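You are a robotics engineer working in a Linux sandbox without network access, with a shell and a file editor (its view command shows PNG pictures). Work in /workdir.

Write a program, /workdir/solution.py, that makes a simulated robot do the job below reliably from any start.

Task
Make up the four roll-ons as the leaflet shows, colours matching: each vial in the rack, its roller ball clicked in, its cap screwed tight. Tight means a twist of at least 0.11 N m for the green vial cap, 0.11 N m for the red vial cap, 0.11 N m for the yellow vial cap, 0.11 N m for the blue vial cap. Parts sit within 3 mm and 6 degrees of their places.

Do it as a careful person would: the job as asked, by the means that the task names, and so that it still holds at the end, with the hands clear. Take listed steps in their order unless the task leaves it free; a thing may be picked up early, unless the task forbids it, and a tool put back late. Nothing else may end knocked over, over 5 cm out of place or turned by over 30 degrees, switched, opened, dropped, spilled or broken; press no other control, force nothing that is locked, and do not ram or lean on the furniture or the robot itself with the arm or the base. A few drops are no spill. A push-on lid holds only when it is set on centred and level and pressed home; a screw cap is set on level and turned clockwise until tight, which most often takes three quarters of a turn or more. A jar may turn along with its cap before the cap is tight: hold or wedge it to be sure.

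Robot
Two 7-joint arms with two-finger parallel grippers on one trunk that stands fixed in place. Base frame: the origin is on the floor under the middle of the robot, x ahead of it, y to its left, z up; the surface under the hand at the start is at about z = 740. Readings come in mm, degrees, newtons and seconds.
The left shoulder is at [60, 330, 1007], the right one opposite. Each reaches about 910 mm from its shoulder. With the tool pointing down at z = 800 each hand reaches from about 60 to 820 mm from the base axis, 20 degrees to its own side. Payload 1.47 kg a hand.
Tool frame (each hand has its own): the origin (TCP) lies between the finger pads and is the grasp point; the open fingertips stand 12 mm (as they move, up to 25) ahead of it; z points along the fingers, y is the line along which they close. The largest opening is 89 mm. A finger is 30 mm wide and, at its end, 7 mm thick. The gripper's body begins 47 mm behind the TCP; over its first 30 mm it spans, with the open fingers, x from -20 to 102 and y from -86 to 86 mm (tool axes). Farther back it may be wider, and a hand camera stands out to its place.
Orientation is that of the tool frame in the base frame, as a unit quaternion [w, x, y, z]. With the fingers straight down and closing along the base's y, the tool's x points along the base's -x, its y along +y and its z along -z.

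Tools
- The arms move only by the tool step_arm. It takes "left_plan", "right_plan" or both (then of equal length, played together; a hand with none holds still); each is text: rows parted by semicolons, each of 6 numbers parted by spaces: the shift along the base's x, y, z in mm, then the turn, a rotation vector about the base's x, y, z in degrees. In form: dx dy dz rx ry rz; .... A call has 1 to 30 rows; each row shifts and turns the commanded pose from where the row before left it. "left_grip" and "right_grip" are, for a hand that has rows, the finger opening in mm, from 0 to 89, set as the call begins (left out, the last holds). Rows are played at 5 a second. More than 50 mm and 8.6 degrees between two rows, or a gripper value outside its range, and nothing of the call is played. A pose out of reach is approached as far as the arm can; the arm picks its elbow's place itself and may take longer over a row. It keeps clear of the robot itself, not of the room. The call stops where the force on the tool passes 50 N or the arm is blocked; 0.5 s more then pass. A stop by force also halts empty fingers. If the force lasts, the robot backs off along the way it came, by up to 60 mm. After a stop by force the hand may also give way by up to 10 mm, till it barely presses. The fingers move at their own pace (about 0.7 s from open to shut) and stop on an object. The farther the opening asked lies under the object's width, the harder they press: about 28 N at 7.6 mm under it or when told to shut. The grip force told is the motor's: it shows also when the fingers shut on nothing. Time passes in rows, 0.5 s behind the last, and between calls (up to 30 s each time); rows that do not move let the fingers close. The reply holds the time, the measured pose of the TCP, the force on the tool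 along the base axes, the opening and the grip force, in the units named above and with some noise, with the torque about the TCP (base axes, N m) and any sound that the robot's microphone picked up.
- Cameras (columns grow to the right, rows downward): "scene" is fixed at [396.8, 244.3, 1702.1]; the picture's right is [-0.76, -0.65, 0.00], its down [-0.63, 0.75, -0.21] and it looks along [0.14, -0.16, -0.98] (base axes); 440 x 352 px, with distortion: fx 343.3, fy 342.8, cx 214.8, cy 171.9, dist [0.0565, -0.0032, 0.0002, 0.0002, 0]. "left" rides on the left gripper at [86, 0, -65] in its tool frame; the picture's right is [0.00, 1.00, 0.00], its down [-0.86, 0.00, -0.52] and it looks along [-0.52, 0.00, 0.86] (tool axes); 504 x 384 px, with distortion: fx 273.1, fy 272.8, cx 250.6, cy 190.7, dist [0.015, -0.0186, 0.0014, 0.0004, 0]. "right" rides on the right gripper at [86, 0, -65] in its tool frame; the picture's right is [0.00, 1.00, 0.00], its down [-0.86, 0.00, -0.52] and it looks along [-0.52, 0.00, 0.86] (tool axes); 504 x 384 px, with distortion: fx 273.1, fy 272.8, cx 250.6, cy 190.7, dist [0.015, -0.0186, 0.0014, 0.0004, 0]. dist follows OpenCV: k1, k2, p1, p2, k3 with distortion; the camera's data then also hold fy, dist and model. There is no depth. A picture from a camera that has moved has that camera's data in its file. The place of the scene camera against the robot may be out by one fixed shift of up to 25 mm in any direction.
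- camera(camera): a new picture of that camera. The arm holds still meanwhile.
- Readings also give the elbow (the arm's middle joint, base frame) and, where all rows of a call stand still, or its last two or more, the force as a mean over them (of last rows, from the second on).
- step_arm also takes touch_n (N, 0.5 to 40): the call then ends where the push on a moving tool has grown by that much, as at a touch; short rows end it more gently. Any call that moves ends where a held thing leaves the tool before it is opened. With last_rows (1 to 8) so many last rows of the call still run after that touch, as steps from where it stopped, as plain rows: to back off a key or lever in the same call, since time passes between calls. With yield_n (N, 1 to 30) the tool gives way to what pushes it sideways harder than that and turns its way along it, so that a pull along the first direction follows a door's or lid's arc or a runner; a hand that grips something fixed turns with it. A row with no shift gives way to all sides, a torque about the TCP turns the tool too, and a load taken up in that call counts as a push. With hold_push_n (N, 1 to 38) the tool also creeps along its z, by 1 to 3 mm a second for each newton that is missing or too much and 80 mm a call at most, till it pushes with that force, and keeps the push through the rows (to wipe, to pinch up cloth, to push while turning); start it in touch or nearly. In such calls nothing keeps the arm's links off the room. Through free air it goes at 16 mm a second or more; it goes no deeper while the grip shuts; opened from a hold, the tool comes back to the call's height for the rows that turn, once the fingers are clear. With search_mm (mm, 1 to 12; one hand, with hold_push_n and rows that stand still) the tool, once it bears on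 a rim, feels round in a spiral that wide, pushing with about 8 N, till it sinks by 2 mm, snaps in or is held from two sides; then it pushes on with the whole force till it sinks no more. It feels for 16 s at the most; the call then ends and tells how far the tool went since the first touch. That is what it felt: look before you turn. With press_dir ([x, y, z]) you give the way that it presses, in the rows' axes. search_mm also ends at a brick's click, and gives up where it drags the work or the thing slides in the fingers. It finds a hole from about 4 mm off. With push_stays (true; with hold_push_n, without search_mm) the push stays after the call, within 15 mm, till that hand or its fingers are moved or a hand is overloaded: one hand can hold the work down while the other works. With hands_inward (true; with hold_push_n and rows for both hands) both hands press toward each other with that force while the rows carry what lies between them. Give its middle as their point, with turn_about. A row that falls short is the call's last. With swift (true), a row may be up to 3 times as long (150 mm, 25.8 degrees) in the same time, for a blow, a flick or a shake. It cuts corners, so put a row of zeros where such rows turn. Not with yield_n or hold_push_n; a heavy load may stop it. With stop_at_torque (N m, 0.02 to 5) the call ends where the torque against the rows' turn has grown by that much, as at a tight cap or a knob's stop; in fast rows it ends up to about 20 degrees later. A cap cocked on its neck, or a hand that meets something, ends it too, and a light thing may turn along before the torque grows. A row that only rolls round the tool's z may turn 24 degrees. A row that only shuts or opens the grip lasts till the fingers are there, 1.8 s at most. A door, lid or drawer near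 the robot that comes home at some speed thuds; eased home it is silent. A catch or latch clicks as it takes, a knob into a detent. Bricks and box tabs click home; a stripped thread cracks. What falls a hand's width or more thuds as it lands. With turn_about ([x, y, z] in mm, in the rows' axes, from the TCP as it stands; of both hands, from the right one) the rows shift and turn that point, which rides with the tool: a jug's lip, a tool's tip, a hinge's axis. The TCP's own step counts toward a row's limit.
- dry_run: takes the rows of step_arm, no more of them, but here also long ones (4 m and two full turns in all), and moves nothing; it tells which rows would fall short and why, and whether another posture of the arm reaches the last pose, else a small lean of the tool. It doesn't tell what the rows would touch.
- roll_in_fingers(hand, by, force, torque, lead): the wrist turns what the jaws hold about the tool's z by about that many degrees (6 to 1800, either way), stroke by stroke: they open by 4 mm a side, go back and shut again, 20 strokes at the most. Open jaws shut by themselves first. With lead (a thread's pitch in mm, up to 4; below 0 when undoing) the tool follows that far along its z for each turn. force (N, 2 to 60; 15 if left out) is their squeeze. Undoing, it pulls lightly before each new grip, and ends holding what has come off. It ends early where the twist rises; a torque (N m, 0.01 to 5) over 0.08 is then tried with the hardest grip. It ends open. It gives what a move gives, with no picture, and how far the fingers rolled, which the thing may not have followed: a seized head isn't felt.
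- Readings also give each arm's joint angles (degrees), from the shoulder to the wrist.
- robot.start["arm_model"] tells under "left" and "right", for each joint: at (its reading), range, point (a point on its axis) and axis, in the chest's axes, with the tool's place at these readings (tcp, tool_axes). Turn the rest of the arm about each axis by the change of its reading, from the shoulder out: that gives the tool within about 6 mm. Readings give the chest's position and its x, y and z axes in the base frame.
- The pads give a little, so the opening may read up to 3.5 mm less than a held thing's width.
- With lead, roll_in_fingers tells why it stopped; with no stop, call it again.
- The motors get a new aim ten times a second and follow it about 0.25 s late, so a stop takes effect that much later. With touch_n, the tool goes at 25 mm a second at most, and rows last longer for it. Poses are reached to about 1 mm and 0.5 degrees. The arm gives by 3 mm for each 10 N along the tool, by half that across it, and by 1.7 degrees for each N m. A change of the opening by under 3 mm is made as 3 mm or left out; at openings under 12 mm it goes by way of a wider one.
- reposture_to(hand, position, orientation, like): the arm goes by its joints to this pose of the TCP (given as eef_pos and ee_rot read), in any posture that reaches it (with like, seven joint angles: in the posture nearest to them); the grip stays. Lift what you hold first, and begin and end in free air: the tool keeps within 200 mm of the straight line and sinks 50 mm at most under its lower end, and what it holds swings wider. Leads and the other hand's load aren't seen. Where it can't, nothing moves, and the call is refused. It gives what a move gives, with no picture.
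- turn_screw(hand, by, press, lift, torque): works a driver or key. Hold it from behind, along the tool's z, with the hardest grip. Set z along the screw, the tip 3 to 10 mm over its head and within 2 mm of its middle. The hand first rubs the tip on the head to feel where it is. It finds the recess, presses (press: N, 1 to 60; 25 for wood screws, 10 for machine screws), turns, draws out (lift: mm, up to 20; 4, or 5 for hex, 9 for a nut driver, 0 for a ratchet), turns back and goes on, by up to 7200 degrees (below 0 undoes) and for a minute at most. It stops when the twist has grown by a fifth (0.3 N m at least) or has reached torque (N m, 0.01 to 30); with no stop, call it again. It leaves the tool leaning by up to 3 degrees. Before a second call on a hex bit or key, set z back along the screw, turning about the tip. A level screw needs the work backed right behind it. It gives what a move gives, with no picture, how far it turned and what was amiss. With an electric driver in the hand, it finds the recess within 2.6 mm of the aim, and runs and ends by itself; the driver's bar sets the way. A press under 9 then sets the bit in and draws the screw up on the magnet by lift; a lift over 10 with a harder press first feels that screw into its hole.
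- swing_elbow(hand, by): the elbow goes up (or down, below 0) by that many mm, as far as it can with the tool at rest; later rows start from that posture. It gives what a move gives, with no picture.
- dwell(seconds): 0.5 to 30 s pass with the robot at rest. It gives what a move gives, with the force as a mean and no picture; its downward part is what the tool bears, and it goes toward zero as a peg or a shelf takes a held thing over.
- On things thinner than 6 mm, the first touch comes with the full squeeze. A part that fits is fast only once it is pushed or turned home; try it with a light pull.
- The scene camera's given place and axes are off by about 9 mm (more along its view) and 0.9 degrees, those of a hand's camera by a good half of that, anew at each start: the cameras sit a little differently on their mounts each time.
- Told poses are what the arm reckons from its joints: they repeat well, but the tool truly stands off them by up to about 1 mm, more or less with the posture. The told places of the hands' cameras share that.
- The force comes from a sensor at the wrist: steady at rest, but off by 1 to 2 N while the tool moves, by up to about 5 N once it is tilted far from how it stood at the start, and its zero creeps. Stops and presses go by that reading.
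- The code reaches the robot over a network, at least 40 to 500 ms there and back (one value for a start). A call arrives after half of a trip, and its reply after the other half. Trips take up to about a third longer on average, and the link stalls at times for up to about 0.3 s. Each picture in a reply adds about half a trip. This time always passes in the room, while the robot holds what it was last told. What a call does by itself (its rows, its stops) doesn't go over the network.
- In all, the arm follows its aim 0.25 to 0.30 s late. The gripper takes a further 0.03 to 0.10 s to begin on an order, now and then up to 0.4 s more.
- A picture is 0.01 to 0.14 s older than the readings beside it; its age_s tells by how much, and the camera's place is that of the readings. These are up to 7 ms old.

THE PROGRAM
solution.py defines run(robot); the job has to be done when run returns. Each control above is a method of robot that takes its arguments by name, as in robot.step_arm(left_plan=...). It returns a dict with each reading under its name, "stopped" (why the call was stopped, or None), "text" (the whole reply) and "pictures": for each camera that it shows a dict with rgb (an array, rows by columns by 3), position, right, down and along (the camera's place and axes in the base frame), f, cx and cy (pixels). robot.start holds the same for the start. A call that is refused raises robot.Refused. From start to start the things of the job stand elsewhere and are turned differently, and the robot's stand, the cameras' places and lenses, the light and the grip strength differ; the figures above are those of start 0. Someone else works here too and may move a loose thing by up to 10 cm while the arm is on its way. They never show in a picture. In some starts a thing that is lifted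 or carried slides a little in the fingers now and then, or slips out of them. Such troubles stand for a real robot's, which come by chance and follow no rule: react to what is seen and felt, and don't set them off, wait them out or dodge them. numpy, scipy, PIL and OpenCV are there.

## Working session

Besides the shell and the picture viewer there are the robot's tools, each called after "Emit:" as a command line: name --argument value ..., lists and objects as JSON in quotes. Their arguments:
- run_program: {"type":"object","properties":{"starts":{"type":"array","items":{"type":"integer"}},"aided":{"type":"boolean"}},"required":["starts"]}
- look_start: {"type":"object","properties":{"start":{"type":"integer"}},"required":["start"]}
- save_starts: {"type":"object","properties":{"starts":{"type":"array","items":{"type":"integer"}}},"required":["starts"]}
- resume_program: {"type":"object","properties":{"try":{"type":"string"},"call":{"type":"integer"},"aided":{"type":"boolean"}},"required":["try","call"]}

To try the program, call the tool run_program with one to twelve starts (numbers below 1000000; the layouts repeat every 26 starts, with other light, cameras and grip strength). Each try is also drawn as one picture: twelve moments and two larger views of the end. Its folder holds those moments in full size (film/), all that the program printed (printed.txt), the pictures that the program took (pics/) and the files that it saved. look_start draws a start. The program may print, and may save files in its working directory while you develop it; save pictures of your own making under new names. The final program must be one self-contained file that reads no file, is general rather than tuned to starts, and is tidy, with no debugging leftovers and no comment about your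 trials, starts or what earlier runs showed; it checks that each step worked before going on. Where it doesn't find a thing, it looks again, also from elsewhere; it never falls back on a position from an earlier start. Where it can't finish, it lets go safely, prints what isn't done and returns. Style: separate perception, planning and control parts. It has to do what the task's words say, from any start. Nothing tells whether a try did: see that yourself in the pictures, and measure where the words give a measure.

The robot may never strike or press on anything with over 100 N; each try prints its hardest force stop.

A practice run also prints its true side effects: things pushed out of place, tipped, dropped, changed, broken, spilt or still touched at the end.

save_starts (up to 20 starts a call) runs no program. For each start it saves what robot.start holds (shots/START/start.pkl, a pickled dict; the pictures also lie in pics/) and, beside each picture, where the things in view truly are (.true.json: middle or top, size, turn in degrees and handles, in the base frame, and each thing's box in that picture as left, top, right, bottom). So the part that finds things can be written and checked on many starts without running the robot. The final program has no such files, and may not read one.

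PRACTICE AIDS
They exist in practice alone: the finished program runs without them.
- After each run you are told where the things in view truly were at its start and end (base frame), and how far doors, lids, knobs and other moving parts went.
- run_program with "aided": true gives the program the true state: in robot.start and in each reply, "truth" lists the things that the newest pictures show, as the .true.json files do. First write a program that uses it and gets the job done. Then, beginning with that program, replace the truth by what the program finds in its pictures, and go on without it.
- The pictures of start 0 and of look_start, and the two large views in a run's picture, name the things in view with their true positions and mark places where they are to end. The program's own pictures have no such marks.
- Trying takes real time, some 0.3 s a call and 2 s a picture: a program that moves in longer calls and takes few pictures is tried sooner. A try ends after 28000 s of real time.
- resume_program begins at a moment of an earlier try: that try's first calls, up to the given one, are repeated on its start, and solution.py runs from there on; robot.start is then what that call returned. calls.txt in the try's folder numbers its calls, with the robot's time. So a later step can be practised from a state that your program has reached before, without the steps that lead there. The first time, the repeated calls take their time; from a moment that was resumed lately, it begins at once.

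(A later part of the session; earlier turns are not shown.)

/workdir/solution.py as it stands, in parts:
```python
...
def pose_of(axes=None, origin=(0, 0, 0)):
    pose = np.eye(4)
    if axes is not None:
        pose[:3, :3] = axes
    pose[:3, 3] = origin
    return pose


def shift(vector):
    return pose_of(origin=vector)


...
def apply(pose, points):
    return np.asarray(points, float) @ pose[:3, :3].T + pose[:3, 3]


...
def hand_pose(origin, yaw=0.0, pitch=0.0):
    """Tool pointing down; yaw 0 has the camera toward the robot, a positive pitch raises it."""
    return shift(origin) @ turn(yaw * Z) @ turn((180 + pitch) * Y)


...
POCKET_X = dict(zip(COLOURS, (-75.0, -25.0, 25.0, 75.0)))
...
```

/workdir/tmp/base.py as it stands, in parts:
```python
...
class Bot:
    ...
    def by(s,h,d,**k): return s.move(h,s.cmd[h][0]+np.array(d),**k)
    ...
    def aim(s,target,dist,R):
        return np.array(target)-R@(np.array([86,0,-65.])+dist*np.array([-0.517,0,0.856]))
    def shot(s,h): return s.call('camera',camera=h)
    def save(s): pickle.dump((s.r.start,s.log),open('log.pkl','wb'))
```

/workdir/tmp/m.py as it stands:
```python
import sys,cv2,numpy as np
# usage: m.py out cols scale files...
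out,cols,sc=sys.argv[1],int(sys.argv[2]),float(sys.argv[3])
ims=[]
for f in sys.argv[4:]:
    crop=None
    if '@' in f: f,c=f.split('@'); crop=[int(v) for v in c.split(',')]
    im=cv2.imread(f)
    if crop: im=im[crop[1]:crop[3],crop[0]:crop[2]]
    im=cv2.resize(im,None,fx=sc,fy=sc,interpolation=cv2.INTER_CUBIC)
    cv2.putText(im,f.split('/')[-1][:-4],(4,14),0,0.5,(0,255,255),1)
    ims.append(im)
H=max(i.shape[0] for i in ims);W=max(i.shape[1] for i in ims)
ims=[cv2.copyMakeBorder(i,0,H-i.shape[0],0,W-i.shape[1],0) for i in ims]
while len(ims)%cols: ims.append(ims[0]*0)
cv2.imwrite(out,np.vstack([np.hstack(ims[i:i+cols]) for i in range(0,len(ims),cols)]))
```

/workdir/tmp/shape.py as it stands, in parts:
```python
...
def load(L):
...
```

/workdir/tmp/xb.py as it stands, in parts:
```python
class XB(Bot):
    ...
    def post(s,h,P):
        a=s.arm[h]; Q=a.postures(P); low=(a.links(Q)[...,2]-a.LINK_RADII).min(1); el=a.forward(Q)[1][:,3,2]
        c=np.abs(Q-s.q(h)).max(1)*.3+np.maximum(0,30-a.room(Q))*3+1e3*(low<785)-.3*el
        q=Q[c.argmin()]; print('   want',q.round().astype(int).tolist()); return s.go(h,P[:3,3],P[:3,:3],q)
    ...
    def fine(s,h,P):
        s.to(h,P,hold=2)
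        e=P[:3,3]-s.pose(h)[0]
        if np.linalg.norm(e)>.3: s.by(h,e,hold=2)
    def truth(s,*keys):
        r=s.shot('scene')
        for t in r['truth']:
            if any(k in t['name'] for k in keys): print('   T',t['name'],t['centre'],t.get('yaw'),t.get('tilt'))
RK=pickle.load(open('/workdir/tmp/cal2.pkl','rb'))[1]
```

```bash
cd /workdir; cat src/c_vision.py src/f_arm.py
```

```text
# ======================================================================================
# Perception: pictures
# ======================================================================================

def blur(image, sigma):
    return cv2.GaussianBlur(image, (0, 0), sigma)


def sample(image, pixels):
    """Bilinear values of an image at (column, row) places; channels, if any, come last."""
    where = [pixels[..., 1], pixels[..., 0]]
    if image.ndim == 2:
        return map_coordinates(image, where, order=1, mode="nearest")
    return np.stack([sample(image[..., c], pixels) for c in range(image.shape[2])], axis=-1)


def classify(rgb):
    """Masks of the four paints and of the other surfaces that matter."""
    smooth = blur(rgb, 0.6)
    hue, saturation, value = cv2.split(cv2.cvtColor(smooth / 255, cv2.COLOR_RGB2HSV))
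    hue = (hue + 60) % 360 - 60

    def band(low, high, least_saturation, least_value=0.08):
        return (hue > low) & (hue < high) & (saturation > least_saturation) & (value > least_value)

    return {
        "green": band(76, 130, 0.36), "red": band(-20, 13, 0.52),
        "yellow": band(31, 52, 0.68, 0.12), "blue": band(190, 245, 0.22),
        "glass": band(13, 27, 0.55, 0.04), "cloth": band(135, 180, 0.28, 0.05),
        "board": band(42, 110, 0.05, 0.12) & (saturation < 0.36),
        "dark": (value < 0.2) & (saturation < 0.6),
    }


def matte(rgb, mask):
    """A mask with its boundary made exact, by unmixing the colours on its two sides."""
    square = np.ones((3, 3), np.uint8)
    mask = mask.astype(np.uint8)
    inside = np.maximum(cv2.erode(mask, square), 0.02 * mask).astype(np.float32)
    outside = 1 - cv2.dilate(mask, square).astype(np.float32)
    front, back = (blur(rgb * w[..., None], 1.3) / (blur(w, 1.3)[..., None] + 1e-6)
                   for w in (inside, outside))
    contrast = front - back
    share = np.sum((rgb - back) * contrast, axis=2) / (np.sum(contrast ** 2, axis=2) + 1e-3)
    return np.where(inside == 1, 1, np.where(outside == 1, 0, np.clip(share, 0, 1)))


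class View:
    """A hand camera's picture, with the tool's pose and opening when it was taken."""

    def __init__(self, picture, hand, tool, gap, mounts):
        self.rgb = picture["rgb"].astype(np.float32)
        self.size = np.array(self.rgb.shape[1::-1])
        self.focal = np.array([picture["f"], picture.get("fy", picture["f"])])
        self.centre = np.array([picture["cx"], picture["cy"]])
        self.distortion = np.array(picture.get("dist", np.zeros(5)), float)
        self.hand, self.tool, self.gap, self.mounts = hand, tool, gap, mounts
        self.masks = classify(self.rgb)

    @property
    def camera(self):
        return self.tool @ self.mounts[self.hand]

    @property
    def eye(self):
        return self.camera[:3, 3]

    def project(self, points, camera=None):
        camera = self.camera if camera is None else camera
        local = (np.asarray(points, float) - camera[:3, 3]) @ camera[:3, :3]
        xy = np.clip(local[..., :2] / np.maximum(local[..., 2:], 1.0), -1.6, 1.6)
        x, y = xy[..., 0], xy[..., 1]
        k1, k2, p1, p2, k3 = self.distortion
        r2 = x * x + y * y
        bent = xy * (1 + r2 * (k1 + r2 * (k2 + r2 * k3)))[..., None]
        bent[..., 0] += 2 * p1 * x * y + p2 * (r2 + 2 * x * x)
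        bent[..., 1] += 2 * p2 * x * y + p1 * (r2 + 2 * y * y)
        return bent * self.focal + self.centre

    def rays(self, pixels):
        plain = (np.asarray(pixels, float).reshape(-1, 1, 2) - self.centre) / self.focal
        xy = cv2.undistortPoints(plain, np.eye(3), self.distortion)[:, 0]
        return unit(np.column_stack([xy, np.ones(len(xy))]) @ self.camera[:3, :3].T)

    def on_plane(self, pixels, height):
        rays = self.rays(pixels)
        return self.eye + rays * ((height - self.eye[2]) / np.minimum(rays[:, 2:], -1e-3))

    def scale_at(self, point):
        """Pixels for each mm at a point."""
        return self.focal[0] / max((point - self.eye) @ self.camera[:3, 2], 1.0)

    def contains(self, pixels, border=3):
        return np.all((pixels > border) & (pixels < self.size - 1 - border), axis=-1)

    def silhouette(self, solids, grow=0):
        """Mask of convex solids, each given by its corners."""
        mask = np.zeros(self.rgb.shape[:2], np.uint8)
        for corners in solids:
            if np.min((corners - self.eye) @ self.camera[:3, 2]) > 5:
                hull = cv2.convexHull(np.int32(self.project(corners) * 16))
                cv2.fillConvexPoly(mask, hull, 1, shift=4)
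        return cv2.dilate(mask, np.ones((2 * grow + 1,) * 2, np.uint8)).astype(bool)

    def fingers(self, grow=2):
        """Mask of the hand's own fingers."""
        blocks = ((16, 0, 7.5, 0, 42), (11, 0, 14, 8, 42), (15, 0, 24, 38, 62))
        return self.silhouette([
            apply(self.tool, list(itertools.product(
                (-half, half), side * (self.gap / 2 + np.array([inner, outer])),
                fingertip(self.gap) - np.array([front, back]))))
            for side in (-1, 1) for half, inner, outer, front, back in blocks], grow)


# ======================================================================================
# Perception: fitting a part's shape to pictures
# ======================================================================================

class Evidence:
    """How much each pixel around a part speaks for each of its looks, in one view."""

    def __init__(self, view, kind, colour, middle, slack=8.0, hidden=None):
        self.view, self.kind, self.camera = view, kind, view.camera
        self.outlines = [segment.outline() for segment in kind.segments]
        self.corners = np.vstack(self.outlines)
        self.breaks = np.cumsum([len(o) for o in self.outlines])[:-1]
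        self.scale = view.scale_at(middle)
        reach = (0.75 * kind.length + slack) * self.scale + 4
        pixel = view.project(middle)
        self.low = np.clip(pixel - reach, 0, view.size - 4).astype(int)
        high = np.maximum(np.clip(pixel + reach, 0, view.size).astype(int), self.low + 4)
        window = np.s_[self.low[1]:high[1], self.low[0]:high[0]]
        rgb, masks = view.rgb[window], {name: m[window] for name, m in view.masks.items()}

        paint = matte(rgb, masks[colour])
        others = np.any([masks[c] for c in COLOURS if c != colour], axis=0)
        open_view = ~others & ~(view.fingers() if hidden is None else hidden)[window]
        layers = np.zeros((4,) + paint.shape, np.float32)
        layers[PAINT] = 2 * paint - 1
        if kind is VIAL:
            glass = matte(rgb, cv2.medianBlur(np.uint8(masks["glass"] | masks["dark"]), 3))
            layers[GLASS] = 0.7 * (2 * glass * (1 - paint) - 1)
        if kind is ROLLER:
            blueness = rgb[..., 2] / (np.median(rgb[..., 2]) + 1)
            layers[WHITE] = 0.5 * (2 * ramp(blueness, 1.0, 1.5) * (1 - paint) - 1)
        self.zoom = max(1, int(190 / reach / 2 + 0.5))
        layers = [cv2.resize(layer, None, fx=self.zoom, fy=self.zoom) for layer in layers * open_view]
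        self.shape = layers[0].shape
        self.layers = np.reshape(layers, -1)
        self.open_view = cv2.resize(np.uint8(open_view), self.shape[::-1]).astype(bool)
        self.index = np.arange(layers[0].size, dtype=np.int32)
        self.area = 1 / (self.zoom * self.scale) ** 2

    def draw(self, pose):
        """The looks that the part would show at a pose, pixel by pixel."""
        pixels = self.view.project(apply(pose, self.corners), self.camera)
        pixels = (pixels - self.low + 0.5) * self.zoom - 0.5
        eye = (self.camera[:3, 3] - pose[:3, 3]) @ pose[:3, 2]
        pieces = sorted(zip(self.kind.segments, np.split(pixels, self.breaks)),
                        key=lambda piece: -max(piece[0].low - eye, eye - piece[0].high))
        canvas = np.zeros(self.shape, np.uint8)
        for segment, corners in pieces:
            outward = corners - corners.mean(axis=0)
            corners = corners - 0.5 * unit(outward)         # the fill includes its boundary
            cv2.fillConvexPoly(canvas, cv2.convexHull(np.int32(corners * 16)), segment.look, shift=4)
        return canvas

    def score(self, pose):
        """The area, in square mm, that agrees with the pose, less the area that does not."""
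        looks = self.draw(pose).ravel()
        return self.area * float(self.layers[looks * np.int32(looks.size) + self.index].sum())

    def agreement(self, pose):
        """The share of the paint in plain view that is confirmed, and that paint's area."""
        paint = (self.draw(pose) == PAINT) & self.open_view
        votes = self.layers.reshape(4, *self.shape)[PAINT][paint]
        return (float(np.mean(votes > 0)) if len(votes) else 0.0), len(votes) * self.area


def search(cost, steps, rounds=2):
    """Minimum of a cost near zero, by simplex searches that begin with these step sizes."""
    best = np.zeros(len(steps))
    for scale in (1.0, 0.4, 0.2)[:rounds]:
        simplex = np.vstack([best, best + scale * np.diag(steps)])
        result = minimize(cost, best, method="Nelder-Mead", options={
            "initial_simplex": simplex, "xatol": 0.08, "fatol": 0.3, "maxfev": 50 * len(steps)})
        best = result.x
    return best, result.fun


# ======================================================================================
# Planning: the arms
# ======================================================================================

def spins(axis, angles):
    """Rotation matrices about one axis, for an array of angles."""
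    cross = np.cross(np.eye(3), axis)
    angles = np.radians(angles)[..., None, None]
    return np.eye(3) + np.sin(angles) * cross + (1 - np.cos(angles)) * (cross @ cross)


def wrap(angles):
    return (angles + 180) % 360 - 180


class Arm:
    """Kinematics of one arm: joints about z and y in turn, with offsets at elbow and wrist."""

    def __init__(self, model, chest):
        self.limits = np.array(model["range"], float)
        self.points = apply(chest, model["point"])
        self.axes = unit(model["axis"]) @ chest[:3, :3].T
        tool_axes = Rotation.from_matrix(np.transpose(model["tool_axes"])).as_matrix()
        self.tool = chest @ pose_of(tool_axes, model["tcp"])
        tool, points, links = self.forward(-np.array(model["at"], float))
        self.axes = np.round([link @ axis for link, axis in zip(links, self.axes)])
        self.tool, self.points = tool, points
        self.shoulder = points[0]

    def forward(self, joints):
        """Tool poses, joint points and link axes for postures (joint angles come last)."""
        joints = np.asarray(joints, float)
        axes, origin, points, links = np.eye(3), np.zeros(3), [], []
        for k in range(7):
            point = np.broadcast_to(axes @ self.points[k] + origin, joints.shape[:-1] + (3,))
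            axes = axes @ spins(self.axes[k], joints[..., k])
            origin = point - axes @ self.points[k]
            points.append(point)
            links.append(axes)
        tool = np.zeros(joints.shape[:-1] + (4, 4))
        tool[..., :3, :3], tool[..., 3, 3] = axes @ self.tool[:3, :3], 1
        tool[..., :3, 3] = axes @ self.tool[:3, 3] + origin
        return tool, np.stack(points, axis=-2), np.stack(links, axis=-3)

    def postures(self, tool, margin=6.0):
        """Postures that put the tool at a pose, sampled over the last joint's angle."""
        upper, fore = self.points[3] - self.shoulder, self.points[5] - self.points[3]
        upper, fore, sense = upper * (1, 0, 1), fore * (1, 0, 1), self.axes[0, 2]
        roll = np.tile(np.arange(-170.0, 171.0, 4.0), 2)
        branch = np.repeat([1.0, -1.0], len(roll) // 2)
        wrist_axes = tool[:3, :3] @ self.tool[:3, :3].T @ spins(self.axes[6], -roll)
        span = tool[:3, 3] - wrist_axes @ (self.tool[:3, 3] - self.points[5]) - self.shoulder
        bend = ((np.sum(span ** 2, axis=1) - upper @ upper - fore @ fore)
                / (2 * np.linalg.norm(upper) * np.linalg.norm(fore)))
        elbow = np.arccos(np.clip(bend, -1, 1)) + np.arctan2(*upper[::2]) - np.arctan2(*fore[::2])
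        flat = upper + spins(Y, np.degrees(elbow)) @ fore
        cone = elbow - np.arctan2(flat[:, 0], flat[:, 2])
        line, hinge = unit(span), wrist_axes[:, :, 1]
        along = np.sum(line * hinge, axis=1)
        across = hinge - along[:, None] * line
        share = -along / (np.tan(cone) * np.linalg.norm(across, axis=1) + 1e-9)
        valid = (np.abs(bend) < 0.985) & (np.abs(share) < 1)
        side = (share[:, None] * unit(across) + np.cross(line, unit(across))
                * (branch * np.sqrt(np.maximum(1 - share ** 2, 0)))[:, None])
        forearm = np.cos(cone)[:, None] * line + np.sin(cone)[:, None] * side
        normal = np.cross(line, side)
        fore_axes = np.stack([np.cross(normal, forearm), normal, forearm], axis=2)
        arm = fore_axes @ spins(Y, -np.degrees(elbow))
        wrist = fore_axes.transpose(0, 2, 1) @ wrist_axes
        found = []
        for flip in (1, -1):
            found.append(np.degrees(np.column_stack([
                sense * np.arctan2(flip * arm[:, 1, 2], flip * arm[:, 0, 2]),
                flip * np.arccos(np.clip(arm[:, 2, 2], -1, 1)),
                sense * np.arctan2(flip * arm[:, 2, 1], -flip * arm[:, 2, 0]), elbow,
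                sense * np.arctan2(-wrist[:, 0, 1], wrist[:, 1, 1]),
                np.arctan2(-wrist[:, 2, 0], wrist[:, 2, 2]), np.radians(roll)]))[valid])
        found = np.vstack(found)
        return found[self.room(found) > margin]

    def room(self, joints):
        """The angle left to the nearest joint limit."""
        return np.min(np.minimum(joints - self.limits[:, 0], self.limits[:, 1] - joints), axis=-1)

    LINK_RADII = np.array([65.0] * 3 + [75.0] + [60.0] * 2 + [46.0] * 5 + [46.0] * 2 + [42.0] * 3)

    def links(self, joints):
        """Centres of spheres that cover the arm, up to the gripper."""
        tool, points, links = self.forward(joints)
        elbow, wrist, forearm = points[..., 3, :], points[..., 5, :], links[..., 3, :, 2]
        tcp, ahead = tool[..., :3, 3], tool[..., :3, 2]
        centres = [self.shoulder + share * (elbow - self.shoulder) for share in (0.25, 0.5, 0.75, 1)]
        centres += [wrist - back * forearm for back in (290, 235, 180, 135, 90, 45, 0)]
        centres += [wrist + share * (tcp - 247 * ahead - wrist) for share in (0.5, 1)]
        centres += [tcp - back * ahead for back in (215, 185, 155)]
        return np.stack(centres, axis=-2)
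```

```bash
cd /workdir; cat tmp/base.py tmp/xb.py tmp/x.py; cat runs/006_start0/calls.txt | cut -c1-160 | tail -20
```

```text
import numpy as np, time, pickle
from scipy.spatial.transform import Rotation as Rot
def R_of(q): return Rot.from_quat([q[1],q[2],q[3],q[0]]).as_matrix()
def q_of(R):
    q=Rot.from_matrix(R).as_quat(); return [float(q[3]),float(q[0]),float(q[1]),float(q[2])]
def Rz(d): return Rot.from_euler('z',d,degrees=True).as_matrix()
def Ry(d): return Rot.from_euler('y',d,degrees=True).as_matrix()
def Rx(d): return Rot.from_euler('x',d,degrees=True).as_matrix()
DOWN=np.diag([-1.,1,-1])
def ori(yaw=0,tilt=0): return Rz(yaw)@DOWN@Ry(tilt)
class Bot:
    def __init__(s,robot):
        s.r=robot; s.last=robot.start; s.log=[]; s.cmd={h:s.pose(h) for h in ['left','right']}
    def pose(s,h): return np.array(s.last[h+'_eef_pos']),R_of(s.last[h+'_ee_rot'])
    def call(s,name,**k):
        t=time.time()
        rep=getattr(s.r,name)(**k)
        if 'left_eef_pos' in rep: s.last=rep
        s.log.append((name,k,rep))
        if name!='camera':
            extra=[l for l in rep['text'].split('\n') if not l.startswith(('time:','left_','right_','chest','left joints','right joints'))]
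            print('##',len(s.log),name,{a:b for a,b in k.items() if len(str(b))<20},'real %.1f'%(time.time()-t),' | '.join(extra)[:400])
        return rep
    def show(s,h,p=None):
        rep=s.last
        print('    ',h,rep[h+'_eef_pos'],'' if p is None else 'err %s'%np.round(np.array(rep[h+'_eef_pos'])-p,1),'F',rep[h+'_ft_force'],'M',rep[h+'_moment'],'gap',rep[h+'_finger_gap'],rep[h+'_grasp_force'],'t',rep['time'],'q',np.round(rep[h+'_joint angles']).astype(int).tolist())
    def move(s,h,p=None,R=None,grip=None,step=40,astep=8,rv=None,hold=0,**k):
        p0,R0=s.cmd[h]
        p=p0 if p is None else np.array(p,float); R=R0 if R is None else R
        if rv is None: rv=Rot.from_matrix(R@R0.T).as_rotvec(degrees=True)
        else: R=Rot.from_rotvec(rv,degrees=True).as_matrix()@R0
        d=p-p0
        n=int(max(1,np.ceil(np.linalg.norm(d)/step),np.ceil(np.linalg.norm(rv)/astep)))
        rows=[' '.join('%.3f'%v for v in np.r_[d,rv]/n)]*n+['0 0 0 0 0 0']*hold
        while rows:
            a={h+'_plan':';'.join(rows[:30])}; rows=rows[30:]
            if grip is not None: a[h+'_grip']=grip
            rep=s.call('step_arm',**a,**k)
            if rep['stopped']: break
        s.cmd[h]=(p,R)
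        if rep['stopped'] or np.linalg.norm(s.pose(h)[0]-p)>3 or 'hold_push_n' in k: s.cmd[h]=s.pose(h)
        s.show(h,p)
        return rep
    def by(s,h,d,**k): return s.move(h,s.cmd[h][0]+np.array(d),**k)
    def go(s,h,p,R,like=None):
        k={} if like is None else {'like':[float(v) for v in like]}
        try: s.call('reposture_to',hand=h,position=[float(v) for v in p],orientation=q_of(R),**k)
        except s.r.Refused as e: print('REFUSED',e); return False
        s.cmd[h]=(np.array(p,float),R); s.show(h,p); return True
    def aim(s,target,dist,R):
        return np.array(target)-R@(np.array([86,0,-65.])+dist*np.array([-0.517,0,0.856]))
    def shot(s,h): return s.call('camera',camera=h)
    def save(s): pickle.dump((s.r.start,s.log),open('log.pkl','wb'))

class XB(Bot):
    def __init__(s,robot):
        Bot.__init__(s,robot); st=pickle.load(open('/workdir/shots/0/start.pkl','rb'))
        ch=pose_of(np.array(st['chest axes']).T,st['chest position'])
        s.arm={h:Arm(st['arm_model'][h],ch) for h in HANDS}
    def q(s,h): return np.array(s.last[h+'_joint angles'])
    def post(s,h,P):
        a=s.arm[h]; Q=a.postures(P); low=(a.links(Q)[...,2]-a.LINK_RADII).min(1); el=a.forward(Q)[1][:,3,2]
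        c=np.abs(Q-s.q(h)).max(1)*.3+np.maximum(0,30-a.room(Q))*3+1e3*(low<785)-.3*el
        q=Q[c.argmin()]; print('   want',q.round().astype(int).tolist()); return s.go(h,P[:3,3],P[:3,:3],q)
    def to(s,h,P,**k): return s.move(h,P[:3,3],P[:3,:3],**k)
    def fine(s,h,P):
        s.to(h,P,hold=2)
        e=P[:3,3]-s.pose(h)[0]
        if np.linalg.norm(e)>.3: s.by(h,e,hold=2)
    def truth(s,*keys):
        r=s.shot('scene')
        for t in r['truth']:
            if any(k in t['name'] for k in keys): print('   T',t['name'],t['centre'],t.get('yaw'),t.get('tilt'))
RK=pickle.load(open('/workdir/tmp/cal2.pkl','rb'))[1]
def run(robot):
  b=XB(robot); h='left'
  try:
    for col,xy,yaw in [('yellow',(504.1,288.7),0),('red',(553,244),49),('green',(691,288),44)]:
        P=hand_pose((*xy,811.5),yaw)
        b.post(h,shift(70*Z)@P); b.by(h,[0,0,0],grip=40); b.to(h,P); b.by(h,[0,0,0],grip=0); b.by(h,[0,0,90])
        G=RK@shift((POCKET_X[col],10,0))@hand_pose((0,0,63.5),0)
        b.post(h,shift(60*Z)@G); b.fine(h,G@shift(-4*Z))
        b.to(h,G@shift(35*Z),touch_n=6,step=3); b.call('dwell',seconds=.5); b.show(h)
        if col=='green':
            for i in range(4): b.by(h,[0,0,-1.5],hold=2); b.truth('rack')
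            b.by(h,[0,0,6],hold=2)
        b.by(h,[0,0,0],grip=36); b.by(h,[0,0,60]); b.shot(h); b.truth('rack',col[:0]+'oil')
    # roller
    c=np.array([723.7,210.9,755.5]); d=level(90.9); bottom=c-3*d
    P=hand_pose(bottom+17.5*d,-89.1); P[2,3]=749+25.4
    b.by(h,[0,0,80])
    b.post(h,shift(130*Z)@P); b.by(h,[0,0,0],grip=27); b.fine(h,shift(20*Z)@P); b.shot(h); b.to(h,P,touch_n=4,step=4); b.shot(h); b.by(h,[0,0,0],grip=0); b.shot(h); b.by(h,[0,0,170]); b.shot(h)
    b.truth('red roller')
  finally: b.save()
43 67.1 s camera
44 68.8 s step_arm
45 69.3 s camera
46 71.0 s step_arm
47 72.4 s step_arm
48 73.7 s step_arm
49 74.2 s camera
50 74.8 s camera
51 76.3 s step_arm
52 81.9 s reposture_to
53 83.2 s step_arm
54 85.2 s step_arm
55 85.6 s camera
56 87.8 s step_arm
57 88.2 s camera
58 90.0 s step_arm
59 90.4 s camera
60 92.7 s step_arm
61 93.1 s camera
62 93.8 s camera
```

View /workdir/start0/pics/000_scene.png

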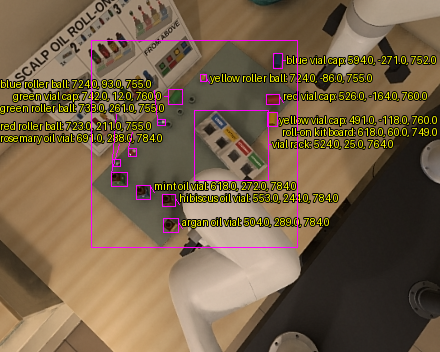

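```bash
cd /workdir; cat tmp/tab.py; python3 tmp/tab.py | head -40; ls shots/0/pics; python3 -c "
import json
t=json.load(open('shots/0/pics/000_scene.true.json'))
for x in (t if isinstance(t,list) else t.get('things',t)): print(x)
" | cut -c1-260; tail -30 runs/006_start0/printed.txt | cut -c1-250
```

```text
import json
for s in range(30):
    t={}
    for c in ['scene','left','right']:
        for th in json.load(open(f'shots/{s}/pics/000_{c}.true.json'))['things']:
            t[th['name']]=th
    print('== start',s,len(t))
    def f(n):
        if n not in t: return '--'
        th=t[n]; c=th['centre']
        return f"({c[0]:.0f},{c[1]:.0f},{c[2]:.0f}) y{th['yaw']:.0f} t{th['tilt']}"
    print('  rack',f('vial rack'),' board',f('roll-on kit board'))
    print('  vials',' | '.join(f(n+' oil vial') for n in ['rosemary','hibiscus','argan','mint']))
    print('  balls',' | '.join(f(n+' roller ball') for n in ['green','red','yellow','blue']))
    print('  caps ',' | '.join(f(n+' vial cap') for n in ['green','red','yellow','blue']))
    ex=[n for n in t if not any(k in n for k in ['vial','roller','board'])]
    if ex: print('  extra',[(n,f(n),t[n]['size']) for n in ex])
== start 0 14
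  rack (524,25,764) y-7 t1  board (618,60,749) y-90 t0
  vials (691,288,784) y-46 t0 | (553,244,784) y49 t0 | (504,289,784) y-85 t0 | (618,272,784) y55 t0
  balls (738,261,755) y96 t90 | (723,211,755) y-2 t90 | (724,-86,755) y14 t90 | (724,93,755) y-45 t90
  caps  (742,12,760) y-173 t90 | (526,-164,760) y137 t90 | (491,-118,760) y-145 t90 | (594,-271,752) y-148 t90
== start 1 14
  rack (539,9,764) y163 t1  board (618,-40,749) y-90 t0
  vials (629,285,776) y53 t0 | (491,143,784) y155 t0 | (568,200,784) y-70 t0 | (629,178,784) y-59 t0
  balls (730,-15,755) y-177 t90 | (626,140,755) y-168 t90 | (689,173,755) y-15 t90 | (739,37,755) y-118 t90
  caps  (715,-249,760) y-24 t90 | (549,-248,760) y23 t90 | (550,-151,760) y13 t90 | (592,-152,760) y-89 t90
== start 2 14
  rack (578,-40,765) y-90 t0  board (618,-40,749) y-90 t0
  vials (658,306,776) y-50 t0 | (504,114,784) y-91 t0 | (431,250,752) y-52 t90 | (663,-83,784) y-15 t0
  balls (660,-131,755) y-25 t90 | (654,111,755) y157 t90 | (725,153,755) y147 t90 | (733,-232,755) y171 t90
  caps  (661,-22,760) y163 t90 | (451,-234,752) y178 t90 | (575,-195,760) y147 t90 | (587,-354,752) y-174 t90
== start 3 14
  rack (575,37,765) y-88 t0  board (615,38,749) y-88 t0
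  vials (627,405,776) y95 t0 | (489,222,784) y154 t0 | (483,296,784) y-96 t0 | (661,55,784) y45 t0
  balls (716,135,755) y164 t90 | (709,-138,755) y130 t90 | (652,96,755) y-109 t90 | (646,225,755) y133 t90
  caps  (640,-104,760) y76 t90 | (566,-184,760) y105 t90 | (532,-113,760) y73 t90 | (668,-305,752) y73 t90
== start 4 13
  rack (543,-19,764) y-168 t1  board --
  vials (699,364,776) y-13 t0 | (454,199,776) y142 t0 | (503,263,784) y102 t0 | (684,-85,784) y-28 t0
  balls (700,110,755) y89 t90 | (736,159,755) y-137 t90 | (652,220,755) y-72 t90 | (672,72,755) y168 t90
  caps  (717,-146,760) y55 t90 | (510,-215,760) y114 t90 | (417,-117,752) y13 t89 | (663,-330,752) y153 t90
== start 5 14
  rack (532,-59,765) y-81 t0  board (606,-38,749) y-92 t0
  vials (630,245,784) y-28 t0 | (526,139,784) y-16 t0 | (542,193,784) y-39 t0 | (647,-102,784) y9 t0
  balls (613,139,755) y161 t90 | (719,-37,755) y104 t90 | (689,174,755) y-69 t90 | (718,-177,755) y121 t90
  caps  (669,-180,760) y129 t90 | (454,-282,756) y-125 t107 | (492,-220,760) y-144 t90 | (662,-373,752) y115 t90
== start 6 14
  rack (520,4,764) y36 t1  board (603,-4,749) y-87 t0
  vials (766,270,752) y-168 t90 | (475,181,784) y127 t0 | (489,253,784) y-25 t0 | (768,-95,773) y-179 t45
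  balls (705,-138,755) y69 t90 | (614,195,755) y-16 t90 | (647,208,755) y9 t90 | (755,84,747) y-153 t90
  caps  (704,-177,760) y131 t90 | (534,-274,760) y-42 t90 | (439,-131,752) y166 t90 | (610,-330,752) y-90 t90
== start 7 15
  rack (579,14,765) y-101 t0  board --
  vials (772,338,776) y-18 t0 | (617,239,784) y98 t0 | (569,242,784) y-60 t0 | (757,178,784) y-130 t0
  balls (706,121,755) y-162 t90 | (810,208,747) y-66 t90 | (664,-62,755) y89 t90 | (693,-155,755) y-180 t90
  caps  (790,-97,759) y79 t90 | (564,-238,760) y70 t90 | (598,-157,760) y100 t90 | (633,-240,760) y140 t90
000_left.json
000_left.png
000_left.true.json
000_right.json
000_right.png
000_right.true.json
000_scene.json
000_scene.png
000_scene.true.json
{'name': 'vial rack', 'centre': [524.0, 25.0, 764.0], 'size': [210.0, 80.0, 34.0], 'yaw': -7.0, 'tilt': 1, 'foot_top_z': [745.0, 783.0], 'box': [194, 110, 268, 180]}
{'name': 'rosemary oil vial', 'centre': [691.0, 288.0, 784.0], 'size': [24.0, 24.0, 72.0], 'yaw': -46.0, 'tilt': 0, 'foot_top_z': [748.0, 820.0], 'box': [111, 172, 127, 186]}
{'name': 'hibiscus oil vial', 'centre': [553.0, 244.0, 784.0], 'size': [24.0, 24.0, 72.0], 'yaw': 49.0, 'tilt': 0, 'foot_top_z': [748.0, 820.0], 'box': [162, 194, 175, 206]}
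{'name': 'argan oil vial', 'centre': [504.0, 289.0, 784.0], 'size': [24.0, 24.0, 72.0], 'yaw': -85.0, 'tilt': 0, 'foot_top_z': [748.0, 820.0], 'box': [163, 218, 178, 232]}
{'name': 'mint oil vial', 'centre': [618.0, 272.0, 784.0], 'size': [24.0, 24.0, 72.0], 'yaw': 55.0, 'tilt': 0, 'foot_top_z': [748.0, 820.0], 'box': [136, 185, 150, 199]}
{'name': 'green roller ball', 'centre': [738.0, 261.0, 755.0], 'size': [15.0, 15.0, 24.0], 'yaw': 96.0, 'tilt': 90, 'foot_top_z': [747.0, 764.0], 'box': [112, 159, 120, 166]}
{'name': 'green vial cap', 'centre': [742.0, 12.0, 760.0], 'size': [24.0, 24.0, 35.0], 'yaw': -173.0, 'tilt': 90, 'foot_top_z': [745.0, 774.0], 'box': [168, 89, 182, 104]}
{'name': 'red roller ball', 'centre': [723.0, 211.0, 755.0], 'size': [15.0, 15.0, 24.0], 'yaw': -2.0, 'tilt': 90, 'foot_top_z': [747.0, 764.0], 'box': [128, 148, 136, 156]}
{'name': 'red vial cap', 'centre': [526.0, -164.0, 760.0], 'size': [24.0, 24.0, 35.0], 'yaw': 137.0, 'tilt': 90, 'foot_top_z': [745.0, 774.0], 'box': [266, 94, 279, 104]}
{'name': 'yellow roller ball', 'centre': [724.0, -86.0, 755.0], 'size': [15.0, 15.0, 24.0], 'yaw': 14.0, 'tilt': 90, 'foot_top_z': [747.0, 764.0], 'box': [200, 74, 206, 81]}
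{'name': 'yellow vial cap', 'centre': [491.0, -118.0, 760.0], 'size': [24.0, 24.0, 35.0], 'yaw': -145.0, 'tilt': 90, 'foot_top_z': [745.0, 774.0], 'box': [267, 112, 277, 126]}
{'name': 'blue roller ball', 'centre': [724.0, 93.0, 755.0], 'size': [15.0, 15.0, 24.0], 'yaw': -45.0, 'tilt': 90, 'foot_top_z': [747.0, 764.0], 'box': [157, 119, 165, 125]}
{'name': 'blue vial cap', 'centre': [594.0, -271.0, 752.0], 'size': [24.0, 24.0, 35.0], 'yaw': -148.0, 'tilt': 90, 'foot_top_z': [737.0, 766.0], 'box': [273, 53, 282, 68]}
{'name': 'roll-on kit board', 'centre': [618.0, 60.0, 749.0], 'size': [580.0, 260.0, 18.0], 'yaw': -90.0, 'tilt': 0, 'foot_top_z': [740.0, 758.0], 'box': [91, 40, 297, 247]}
## 44 step_arm {} real 3.2 
     left [449.7, 45.0, 833.5] err [0.  0.5 1.1] F [0.0, 0.1, -0.4] M [-0.01, 0.0, 0.01] gap 24.1 27.8 t 68.8 q [151, -33, -111, 122, -41, 52, -123]
   T vial rack [524.0, 25.0, 764.0] -7.0 1
## 46 step_arm {} real 2.5 
     left [449.8, 45.1, 838.4] err [0.1 0.6 0. ] F [-1.3, 0.0, -0.8] M [-0.04, 0.04, 0.01] gap 24.1 28.0 t 71.0 q [151, -33, -110, 122, -40, 52, -123]
## 47 step_arm {'left_grip': 36} real 2.1 
     left [449.9, 45.1, 838.5] err [0.2 0.6 0.1] F [-0.2, 0.1, -0.1] M [-0.02, -0.04, 0.0] gap 36.0 0.0 t 72.4 q [151, -32, -110, 122, -40, 52, -123]
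## 48 step_arm {} real 0.9 
     left [450.6, 46.0, 899.0] err [0.9 1.5 0.6] F [0.0, 0.4, -0.3] M [-0.05, -0.02, -0.01] gap 36.0 0.0 t 73.7 q [143, -28, -100, 120, -33, 59, -127]
   T vial rack [524.0, 25.0, 764.0] -7.0 1
   T rosemary oil vial [450.0, 45.0, 793.0] -97.0 1
   T hibiscus oil vial [500.0, 39.0, 794.0] -7.0 1
   T argan oil vial [550.0, 32.0, 795.0] -98.0 1
   T mint oil vial [618.0, 272.0, 784.0] 55.0 0
## 51 step_arm {} real 1.1 
     left [450.2, 45.0, 979.0] err [0.5 0.5 0.6] F [0.2, 0.0, -0.5] M [0.01, 0.01, 0.0] gap 36.0 0.1 t 76.3 q [135, -25, -88, 112, -27, 70, -131]
   want [19, 47, -17, 61, 13, 74, 94]
## 52 reposture_to {'hand': 'left'} real 4.0 
     left [723.8, 224.9, 904.7] err [ 0.3 -0.5  0.3] F [0.0, 0.1, 0.0] M [-0.02, -0.02, 0.01] gap 36.0 0.0 t 81.9 q [19, 46, -18, 61, 14, 74, 94]
## 53 step_arm {'left_grip': 27} real 1.1 
     left [723.5, 224.8, 904.3] err [ 0.  -0.6 -0.1] F [-0.2, 0.2, -0.1] M [-0.03, -0.04, 0.01] gap 26.7 0.0 t 83.2 q [19, 46, -18, 62, 14, 74, 94]
## 54 step_arm {} real 1.4 
     left [723.3, 225.5, 794.4] err [-0.2  0.1  0. ] F [0.0, 0.2, 0.2] M [-0.03, -0.01, 0.01] gap 26.7 0.1 t 85.2 q [20, 52, -17, 69, 15, 60, 92]
## 56 step_arm {'touch_n': 4} real 1.5 
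     left [723.4, 225.4, 773.9] err [-0.1  0.  -0.5] F [-0.1, 0.1, 0.1] M [-0.01, -0.02, 0.0] gap 26.7 0.0 t 87.8 q [19, 54, -16, 70, 16, 58, 92]
## 58 step_arm {'left_grip': 0} real 1.8 
     left [723.4, 225.4, 774.1] err [-0.1  0.  -0.3] F [-0.2, 0.2, 0.1] M [-0.02, -0.03, 0.0] gap 14.9 28.4 t 90.0 q [19, 54, -16, 70, 16, 58, 92]
## 60 step_arm {} real 2.3 
     left [722.8, 225.5, 944.9] err [-0.7  0.1  0.5] F [-0.1, 0.1, 0.0] M [-0.01, -0.04, 0.01] gap 14.9 27.6 t 92.7 q [18, 46, -18, 56, 13, 80, 94]
   T red roller ball [723.0, 211.0, 926.0] -2.0 90Traceback (most recent call last):
  File "/workdir/tmp/tab.py", line 17, in <module>
    if ex: print('  extra',[(n,f(n),t[n]['size']) for n in ex])
                               ~^^^
  File "/workdir/tmp/tab.py", line 11, in f
    return f"({c[0]:.0f},{c[1]:.0f},{c[2]:.0f}) y{th['yaw']:.0f} t{th['tilt']}"
                                                  ~~^^^^^^^
KeyError: 'yaw'
Exception ignored on flushing sys.stdout:
BrokenPipeError: [Errno 32] Broken pipe
```

```bash
cd /workdir; cat > tmp/x.py <<'EOF'
def run(robot):
  b=XB(robot); h='left'
  try:
    top=apply(RK,(POCKET_X['red'],10,49.5)); print('top',top)
    H=hand_pose((0,0,0),83,90)
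    G=shift(top)@H@shift((17.5,0,-18.9))     # seated
    b.post(h,shift(70*Z)@G); b.fine(h,shift(25*Z)@G); b.shot(h)
    # other hand looks
    Rr=hand_pose((0,0,0),-97-35,55)[:3,:3]
    P=pose_of(Rr,b.aim(top+10*Z,190,Rr)); print(P[:3,3]); b.post('right',P); b.shot('right')
    b.fine(h,shift(12*Z)@G); b.shot('right'); b.shot(h)
    for i in range(12):
        b.by(h,[0,0,-1.5],hold=3)
        if i in (3,6,9,11): b.shot('right'); b.truth('red roller','rack','hibiscus')
    b.by(h,[0,0,0],grip=30); b.shot('right'); b.truth('red roller','rack','hibiscus')
  finally: b.save()
EOF
cat src/a_* src/b_* src/c_* src/f_* tmp/base.py tmp/xb.py tmp/x.py > solution.py
```

```text
(no output)
```

Emit:
resume_program --try "006_start0" --call 60 --aided true

```text
start 0: the program ran to its end; ended at 141 s after 33 calls; force stops 0; side effects: none; picture: runs/007_start0/film.png
truly, at the start (base frame, mm): vial rack middle [524.0, 25.0, 764.0], turned -7.0 degrees; rosemary oil vial middle [691.0, 288.0, 784.0], turned -46.0 degrees; hibiscus oil vial middle [553.0, 244.0, 784.0], turned 49.0 degrees; argan oil vial middle [504.0, 289.0, 784.0], turned -85.0 degrees; mint oil vial middle [618.0, 272.0, 784.0], turned 55.0 degrees; green roller ball middle [738.0, 261.0, 755.0], turned 96.0 degrees; green vial cap middle [742.0, 12.0, 760.0], turned -173.0 degrees; red roller ball middle [723.0, 211.0, 755.0], turned -2.0 degrees; red vial cap middle [526.0, -164.0, 760.0], turned 137.0 degrees; yellow roller ball middle [724.0, -86.0, 755.0], turned 14.0 degrees; yellow vial cap middle [491.0, -118.0, 760.0], turned -145.0 degrees; blue roller ball middle [724.0, 93.0, 755.0], turned -45.0 degrees; blue vial cap middle [594.0, -271.0, 752.0], turned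 -148.0 degrees; roll-on kit board middle [618.0, 60.0, 749.0], turned -90.0 degrees
truly, at the end (base frame, mm): vial rack middle [524.0, 25.0, 764.0], turned -7.0 degrees; rosemary oil vial middle [451.0, 45.0, 793.0], turned -97.0 degrees; hibiscus oil vial middle [501.0, 38.0, 794.0], turned -7.0 degrees; argan oil vial middle [550.0, 32.0, 795.0], turned -98.0 degrees; green vial cap middle [742.0, 12.0, 760.0], turned -173.0 degrees; red roller ball middle [496.0, 40.0, 836.0], turned 55.0 degrees; red vial cap middle [526.0, -165.0, 760.0], turned 137.0 degrees; yellow roller ball middle [724.0, -86.0, 755.0], turned 14.0 degrees; yellow vial cap middle [492.0, -119.0, 760.0], turned -145.0 degrees; blue roller ball middle [725.0, 93.0, 755.0], turned -45.0 degrees; blue vial cap middle [594.0, -271.0, 752.0], turned -148.0 degrees; roll-on kit board middle [618.0, 60.0, 749.0], turned -90.0 degrees; roll-on leaflet middle [877.0, 68.0, 873.0], turned -92.0 degrees
 step_arm {} real 3.5 
     left [501.6, 57.2, 854.5] err [-0.  -0.2  1.3] F [1.2, 1.1, 1.6] M [-0.42, 0.32, -0.09] gap 14.5 28.2 t 118.2 q [40, 65, -52, 80, 88, 131, 175]
   T vial rack [524.0, 25.0, 764.0] -7.0 1
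   T hibiscus oil vial [501.0, 38.0, 794.0] -7.0 0
   T red roller ball [498.0, 40.0, 839.0] 58.0 39
## 16 step_arm {} real 3.7 
     left [501.4, 56.8, 853.6] err [-0.2 -0.6  1.9] F [1.0, 1.6, 4.2] M [-0.5, 0.35, -0.1] gap 14.5 27.7 t 121.2 q [40, 65, -52, 80, 88, 131, 175]
## 17 step_arm {} real 3.0 
     left [501.6, 57.0, 853.4] err [-0.  -0.4  3.2] F [-0.5, 1.3, 4.6] M [-0.45, 0.41, -0.09] gap 14.5 27.9 t 123.0 q [40, 65, -52, 80, 88, 131, 175]
## 18 step_arm {} real 2.9 
     left [501.3, 56.7, 853.3] err [-0.3 -0.3  1.4] F [-0.9, 2.4, 8.4] M [-0.5, 0.41, -0.09] gap 14.5 27.6 t 124.8 q [40, 65, -52, 80, 88, 131, 175]
   T vial rack [524.0, 25.0, 764.0] -7.0 1
   T hibiscus oil vial [501.0, 38.0, 794.0] -7.0 0
   T red roller ball [497.0, 40.0, 838.0] 57.0 39
## 21 step_arm {} real 3.6 
     left [501.5, 56.7, 853.2] err [-0.1 -0.3  2.8] F [-1.9, 2.2, 10.7] M [-0.51, 0.45, -0.13] gap 14.5 28.2 t 127.8 q [39, 66, -52, 80, 88, 131, 175]
## 22 step_arm {} real 3.1 
     left [501.5, 56.5, 853.1] err [-0.1 -0.5  4.2] F [-1.8, 3.2, 14.5] M [-0.56, 0.43, -0.14] gap 14.5 27.7 t 129.5 q [39, 66, -52, 80, 88, 131, 174]
## 23 step_arm {} real 3.1 
     left [501.6, 57.1, 853.0] err [0.1 0.6 1.4] F [-2.2, 2.0, 16.1] M [-0.63, 0.43, -0.15] gap 14.5 27.9 t 131.3 q [39, 66, -52, 80, 88, 131, 174]
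   T vial rack [524.0, 25.0, 764.0] -7.0 1
   T hibiscus oil vial [501.0, 38.0, 794.0] -7.0 0
   T red roller ball [497.0, 40.0, 838.0] 57.0 39
## 26 step_arm {} real 3.3 
     left [501.9, 56.9, 852.9] err [0.4 0.4 2.8] F [-3.0, 3.0, 18.8] M [-0.62, 0.46, -0.16] gap 14.5 27.7 t 134.3 q [39, 66, -52, 80, 88, 131, 174]
## 27 step_arm {} real 3.2 
     left [501.5, 56.7, 852.7] err [0.  0.2 4.1] F [-2.6, 3.1, 21.9] M [-0.74, 0.45, -0.16] gap 14.5 28.0 t 136.0 q [39, 66, -52, 80, 88, 131, 174]
   T vial rack [524.0, 25.0, 764.0] -7.0 1
   T hibiscus oil vial [501.0, 38.0, 794.0] -7.0 0
   T red roller ball [497.0, 39.0, 837.0] 57.0 38
## 30 step_arm {'left_grip': 30} real 4.1 
     left [501.3, 56.9, 852.8] err [-0.2  0.2  0.1] F [2.1, 1.1, -2.9] M [-0.36, 0.34, -0.09] gap 30.4 0.0 t 139.5 q [39, 65, -51, 80, 88, 131, 174]
   T vial rack [524.0, 25.0, 764.0] -7.0 1
   T hibiscus oil vial [501.0, 38.0, 794.0] -7.0 1
   T red roller ball [496.0, 40.0, 836.0] 55.0 30
```

```bash
cd /workdir; head -32 runs/007_start0/printed.txt | cut -c1-220; ls runs/007_start0/pics | grep png
```

```text
top [499.31233086  38.61408331 829.68170597]
   want [-33, 37, 41, 120, 73, 73, -146]
REFUSED it found no way there; nothing moved
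## 1 step_arm {} real 1.5 left hand out of reach, approached as far as the arm can: row 2 (row 2: the arm is stretched; short by 4.0 mm and 2.0 degrees)
     left [706.3, 213.0, 939.6] err [204.7 155.6  67.4] F [-0.5, 0.3, 0.5] M [-0.07, -0.08, 0.02] gap 14.5 27.5 t 95.7 q [12, 64, -15, 21, 15, 104, 108]
## 2 step_arm {} real 2.9 
     left [501.6, 57.6, 871.2] err [-0.   0.2 -1. ] F [-0.4, 0.3, 0.0] M [-0.05, -0.07, 0.02] gap 14.5 27.8 t 98.8 q [37, 21, -8, 104, 9, 63, 125]
[450.48776697 -15.61108837 905.70393871]
   want [-38, -10, 79, 141, 140, 19, -138]
## 4 reposture_to {'hand': 'right'} real 4.5 
     right [450.3, -15.6, 905.9] err [-0.2  0.   0.2] F [-0.2, -0.1, 0.2] M [0.0, -0.03, 0.01] gap 88.8 0.1 t 103.7 q [-40, -12, 80, 141, 138, 20, -135]
## 6 step_arm {} real 4.7 left hand out of reach, approached as far as the arm can: row 15 (row 15: joint 7 at its end (1 is at the shoulder); short by 1.0 mm and 8.0 degrees)
     left [501.1, 57.0, 863.4] err [-0.5 -0.4  4.2] F [2.1, 1.3, -2.8] M [-0.34, 0.32, -0.07] gap 14.5 28.2 t 108.4 q [40, 64, -53, 81, 88, 132, 175]
## 7 step_arm {} real 1.5 
     left [502.0, 57.6, 859.2] err [0.4 0.2 0. ] F [2.0, 1.3, -2.7] M [-0.34, 0.3, -0.07] gap 14.5 27.7 t 110.0 q [40, 65, -53, 80, 88, 131, 175]
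## 10 step_arm {} real 1.8 
     left [501.9, 57.7, 857.2] err [ 0.3  0.3 -0.5] F [2.0, 1.2, -2.8] M [-0.34, 0.3, -0.08] gap 14.5 27.4 t 113.0 q [40, 65, -53, 80, 88, 131, 175]
## 11 step_arm {} real 1.7 
     left [501.9, 57.6, 856.1] err [ 0.3  0.2 -0.1] F [2.1, 1.3, -3.0] M [-0.36, 0.34, -0.07] gap 14.5 28.2 t 114.7 q [40, 65, -53, 80, 88, 131, 175]
## 12 step_arm {} real 3.0 
     left [501.7, 57.4, 855.0] err [0.1 0.  0.3] F [1.7, 1.2, -0.4] M [-0.39, 0.32, -0.08] gap 14.5 27.7 t 116.5 q [40, 65, -52, 80, 88, 131, 175]
## 13 step_arm {} real 3.5 
     left [501.6, 57.2, 854.5] err [-0.  -0.2  1.3] F [1.2, 1.1, 1.6] M [-0.42, 0.32, -0.09] gap 14.5 28.2 t 118.2 q [40, 65, -52, 80, 88, 131, 175]
   T vial rack [524.0, 25.0, 764.0] -7.0 1
   T hibiscus oil vial [501.0, 38.0, 794.0] -7.0 0
   T red roller ball [498.0, 40.0, 839.0] 58.0 39
## 16 step_arm {} real 3.7 
     left [501.4, 56.8, 853.6] err [-0.2 -0.6  1.9] F [1.0, 1.6, 4.2] M [-0.5, 0.35, -0.1] gap 14.5 27.7 t 121.2 q [40, 65, -52, 80, 88, 131, 175]
## 17 step_arm {} real 3.0 
     left [501.6, 57.0, 853.4] err [-0.  -0.4  3.2] F [-0.5, 1.3, 4.6] M [-0.45, 0.41, -0.09] gap 14.5 27.9 t 123.0 q [40, 65, -52, 80, 88, 131, 175]
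## 18 step_arm {} real 2.9 
     left [501.3, 56.7, 853.3] err [-0.3 -0.3  1.4] F [-0.9, 2.4, 8.4] M [-0.5, 0.41, -0.09] gap 14.5 27.6 t 124.8 q [40, 65, -52, 80, 88, 131, 175]
081_left.png
084_right.png
088_right.png
089_left.png
095_right.png
096_scene.png
100_right.png
101_scene.png
105_right.png
106_scene.png
109_right.png
110_scene.png
112_right.png
113_scene.png
```

```bash
cd /workdir; P=runs/007_start0/pics; python3 tmp/m.py tmp/a.png 3 1 $P/081_left.png $P/084_right.png $P/088_right.png $P/089_left.png $P/109_right.png $P/112_right.png; cat runs/007_start0/calls.txt | sed -n 58,66p
```

```text
58 91.3 s step_arm
59 91.8 s camera
60 94.0 s step_arm
61 95.7 s step_arm
62 98.8 s step_arm
63 99.2 s camera
64 103.7 s reposture_to
65 104.1 s camera
66 108.4 s step_arm
```

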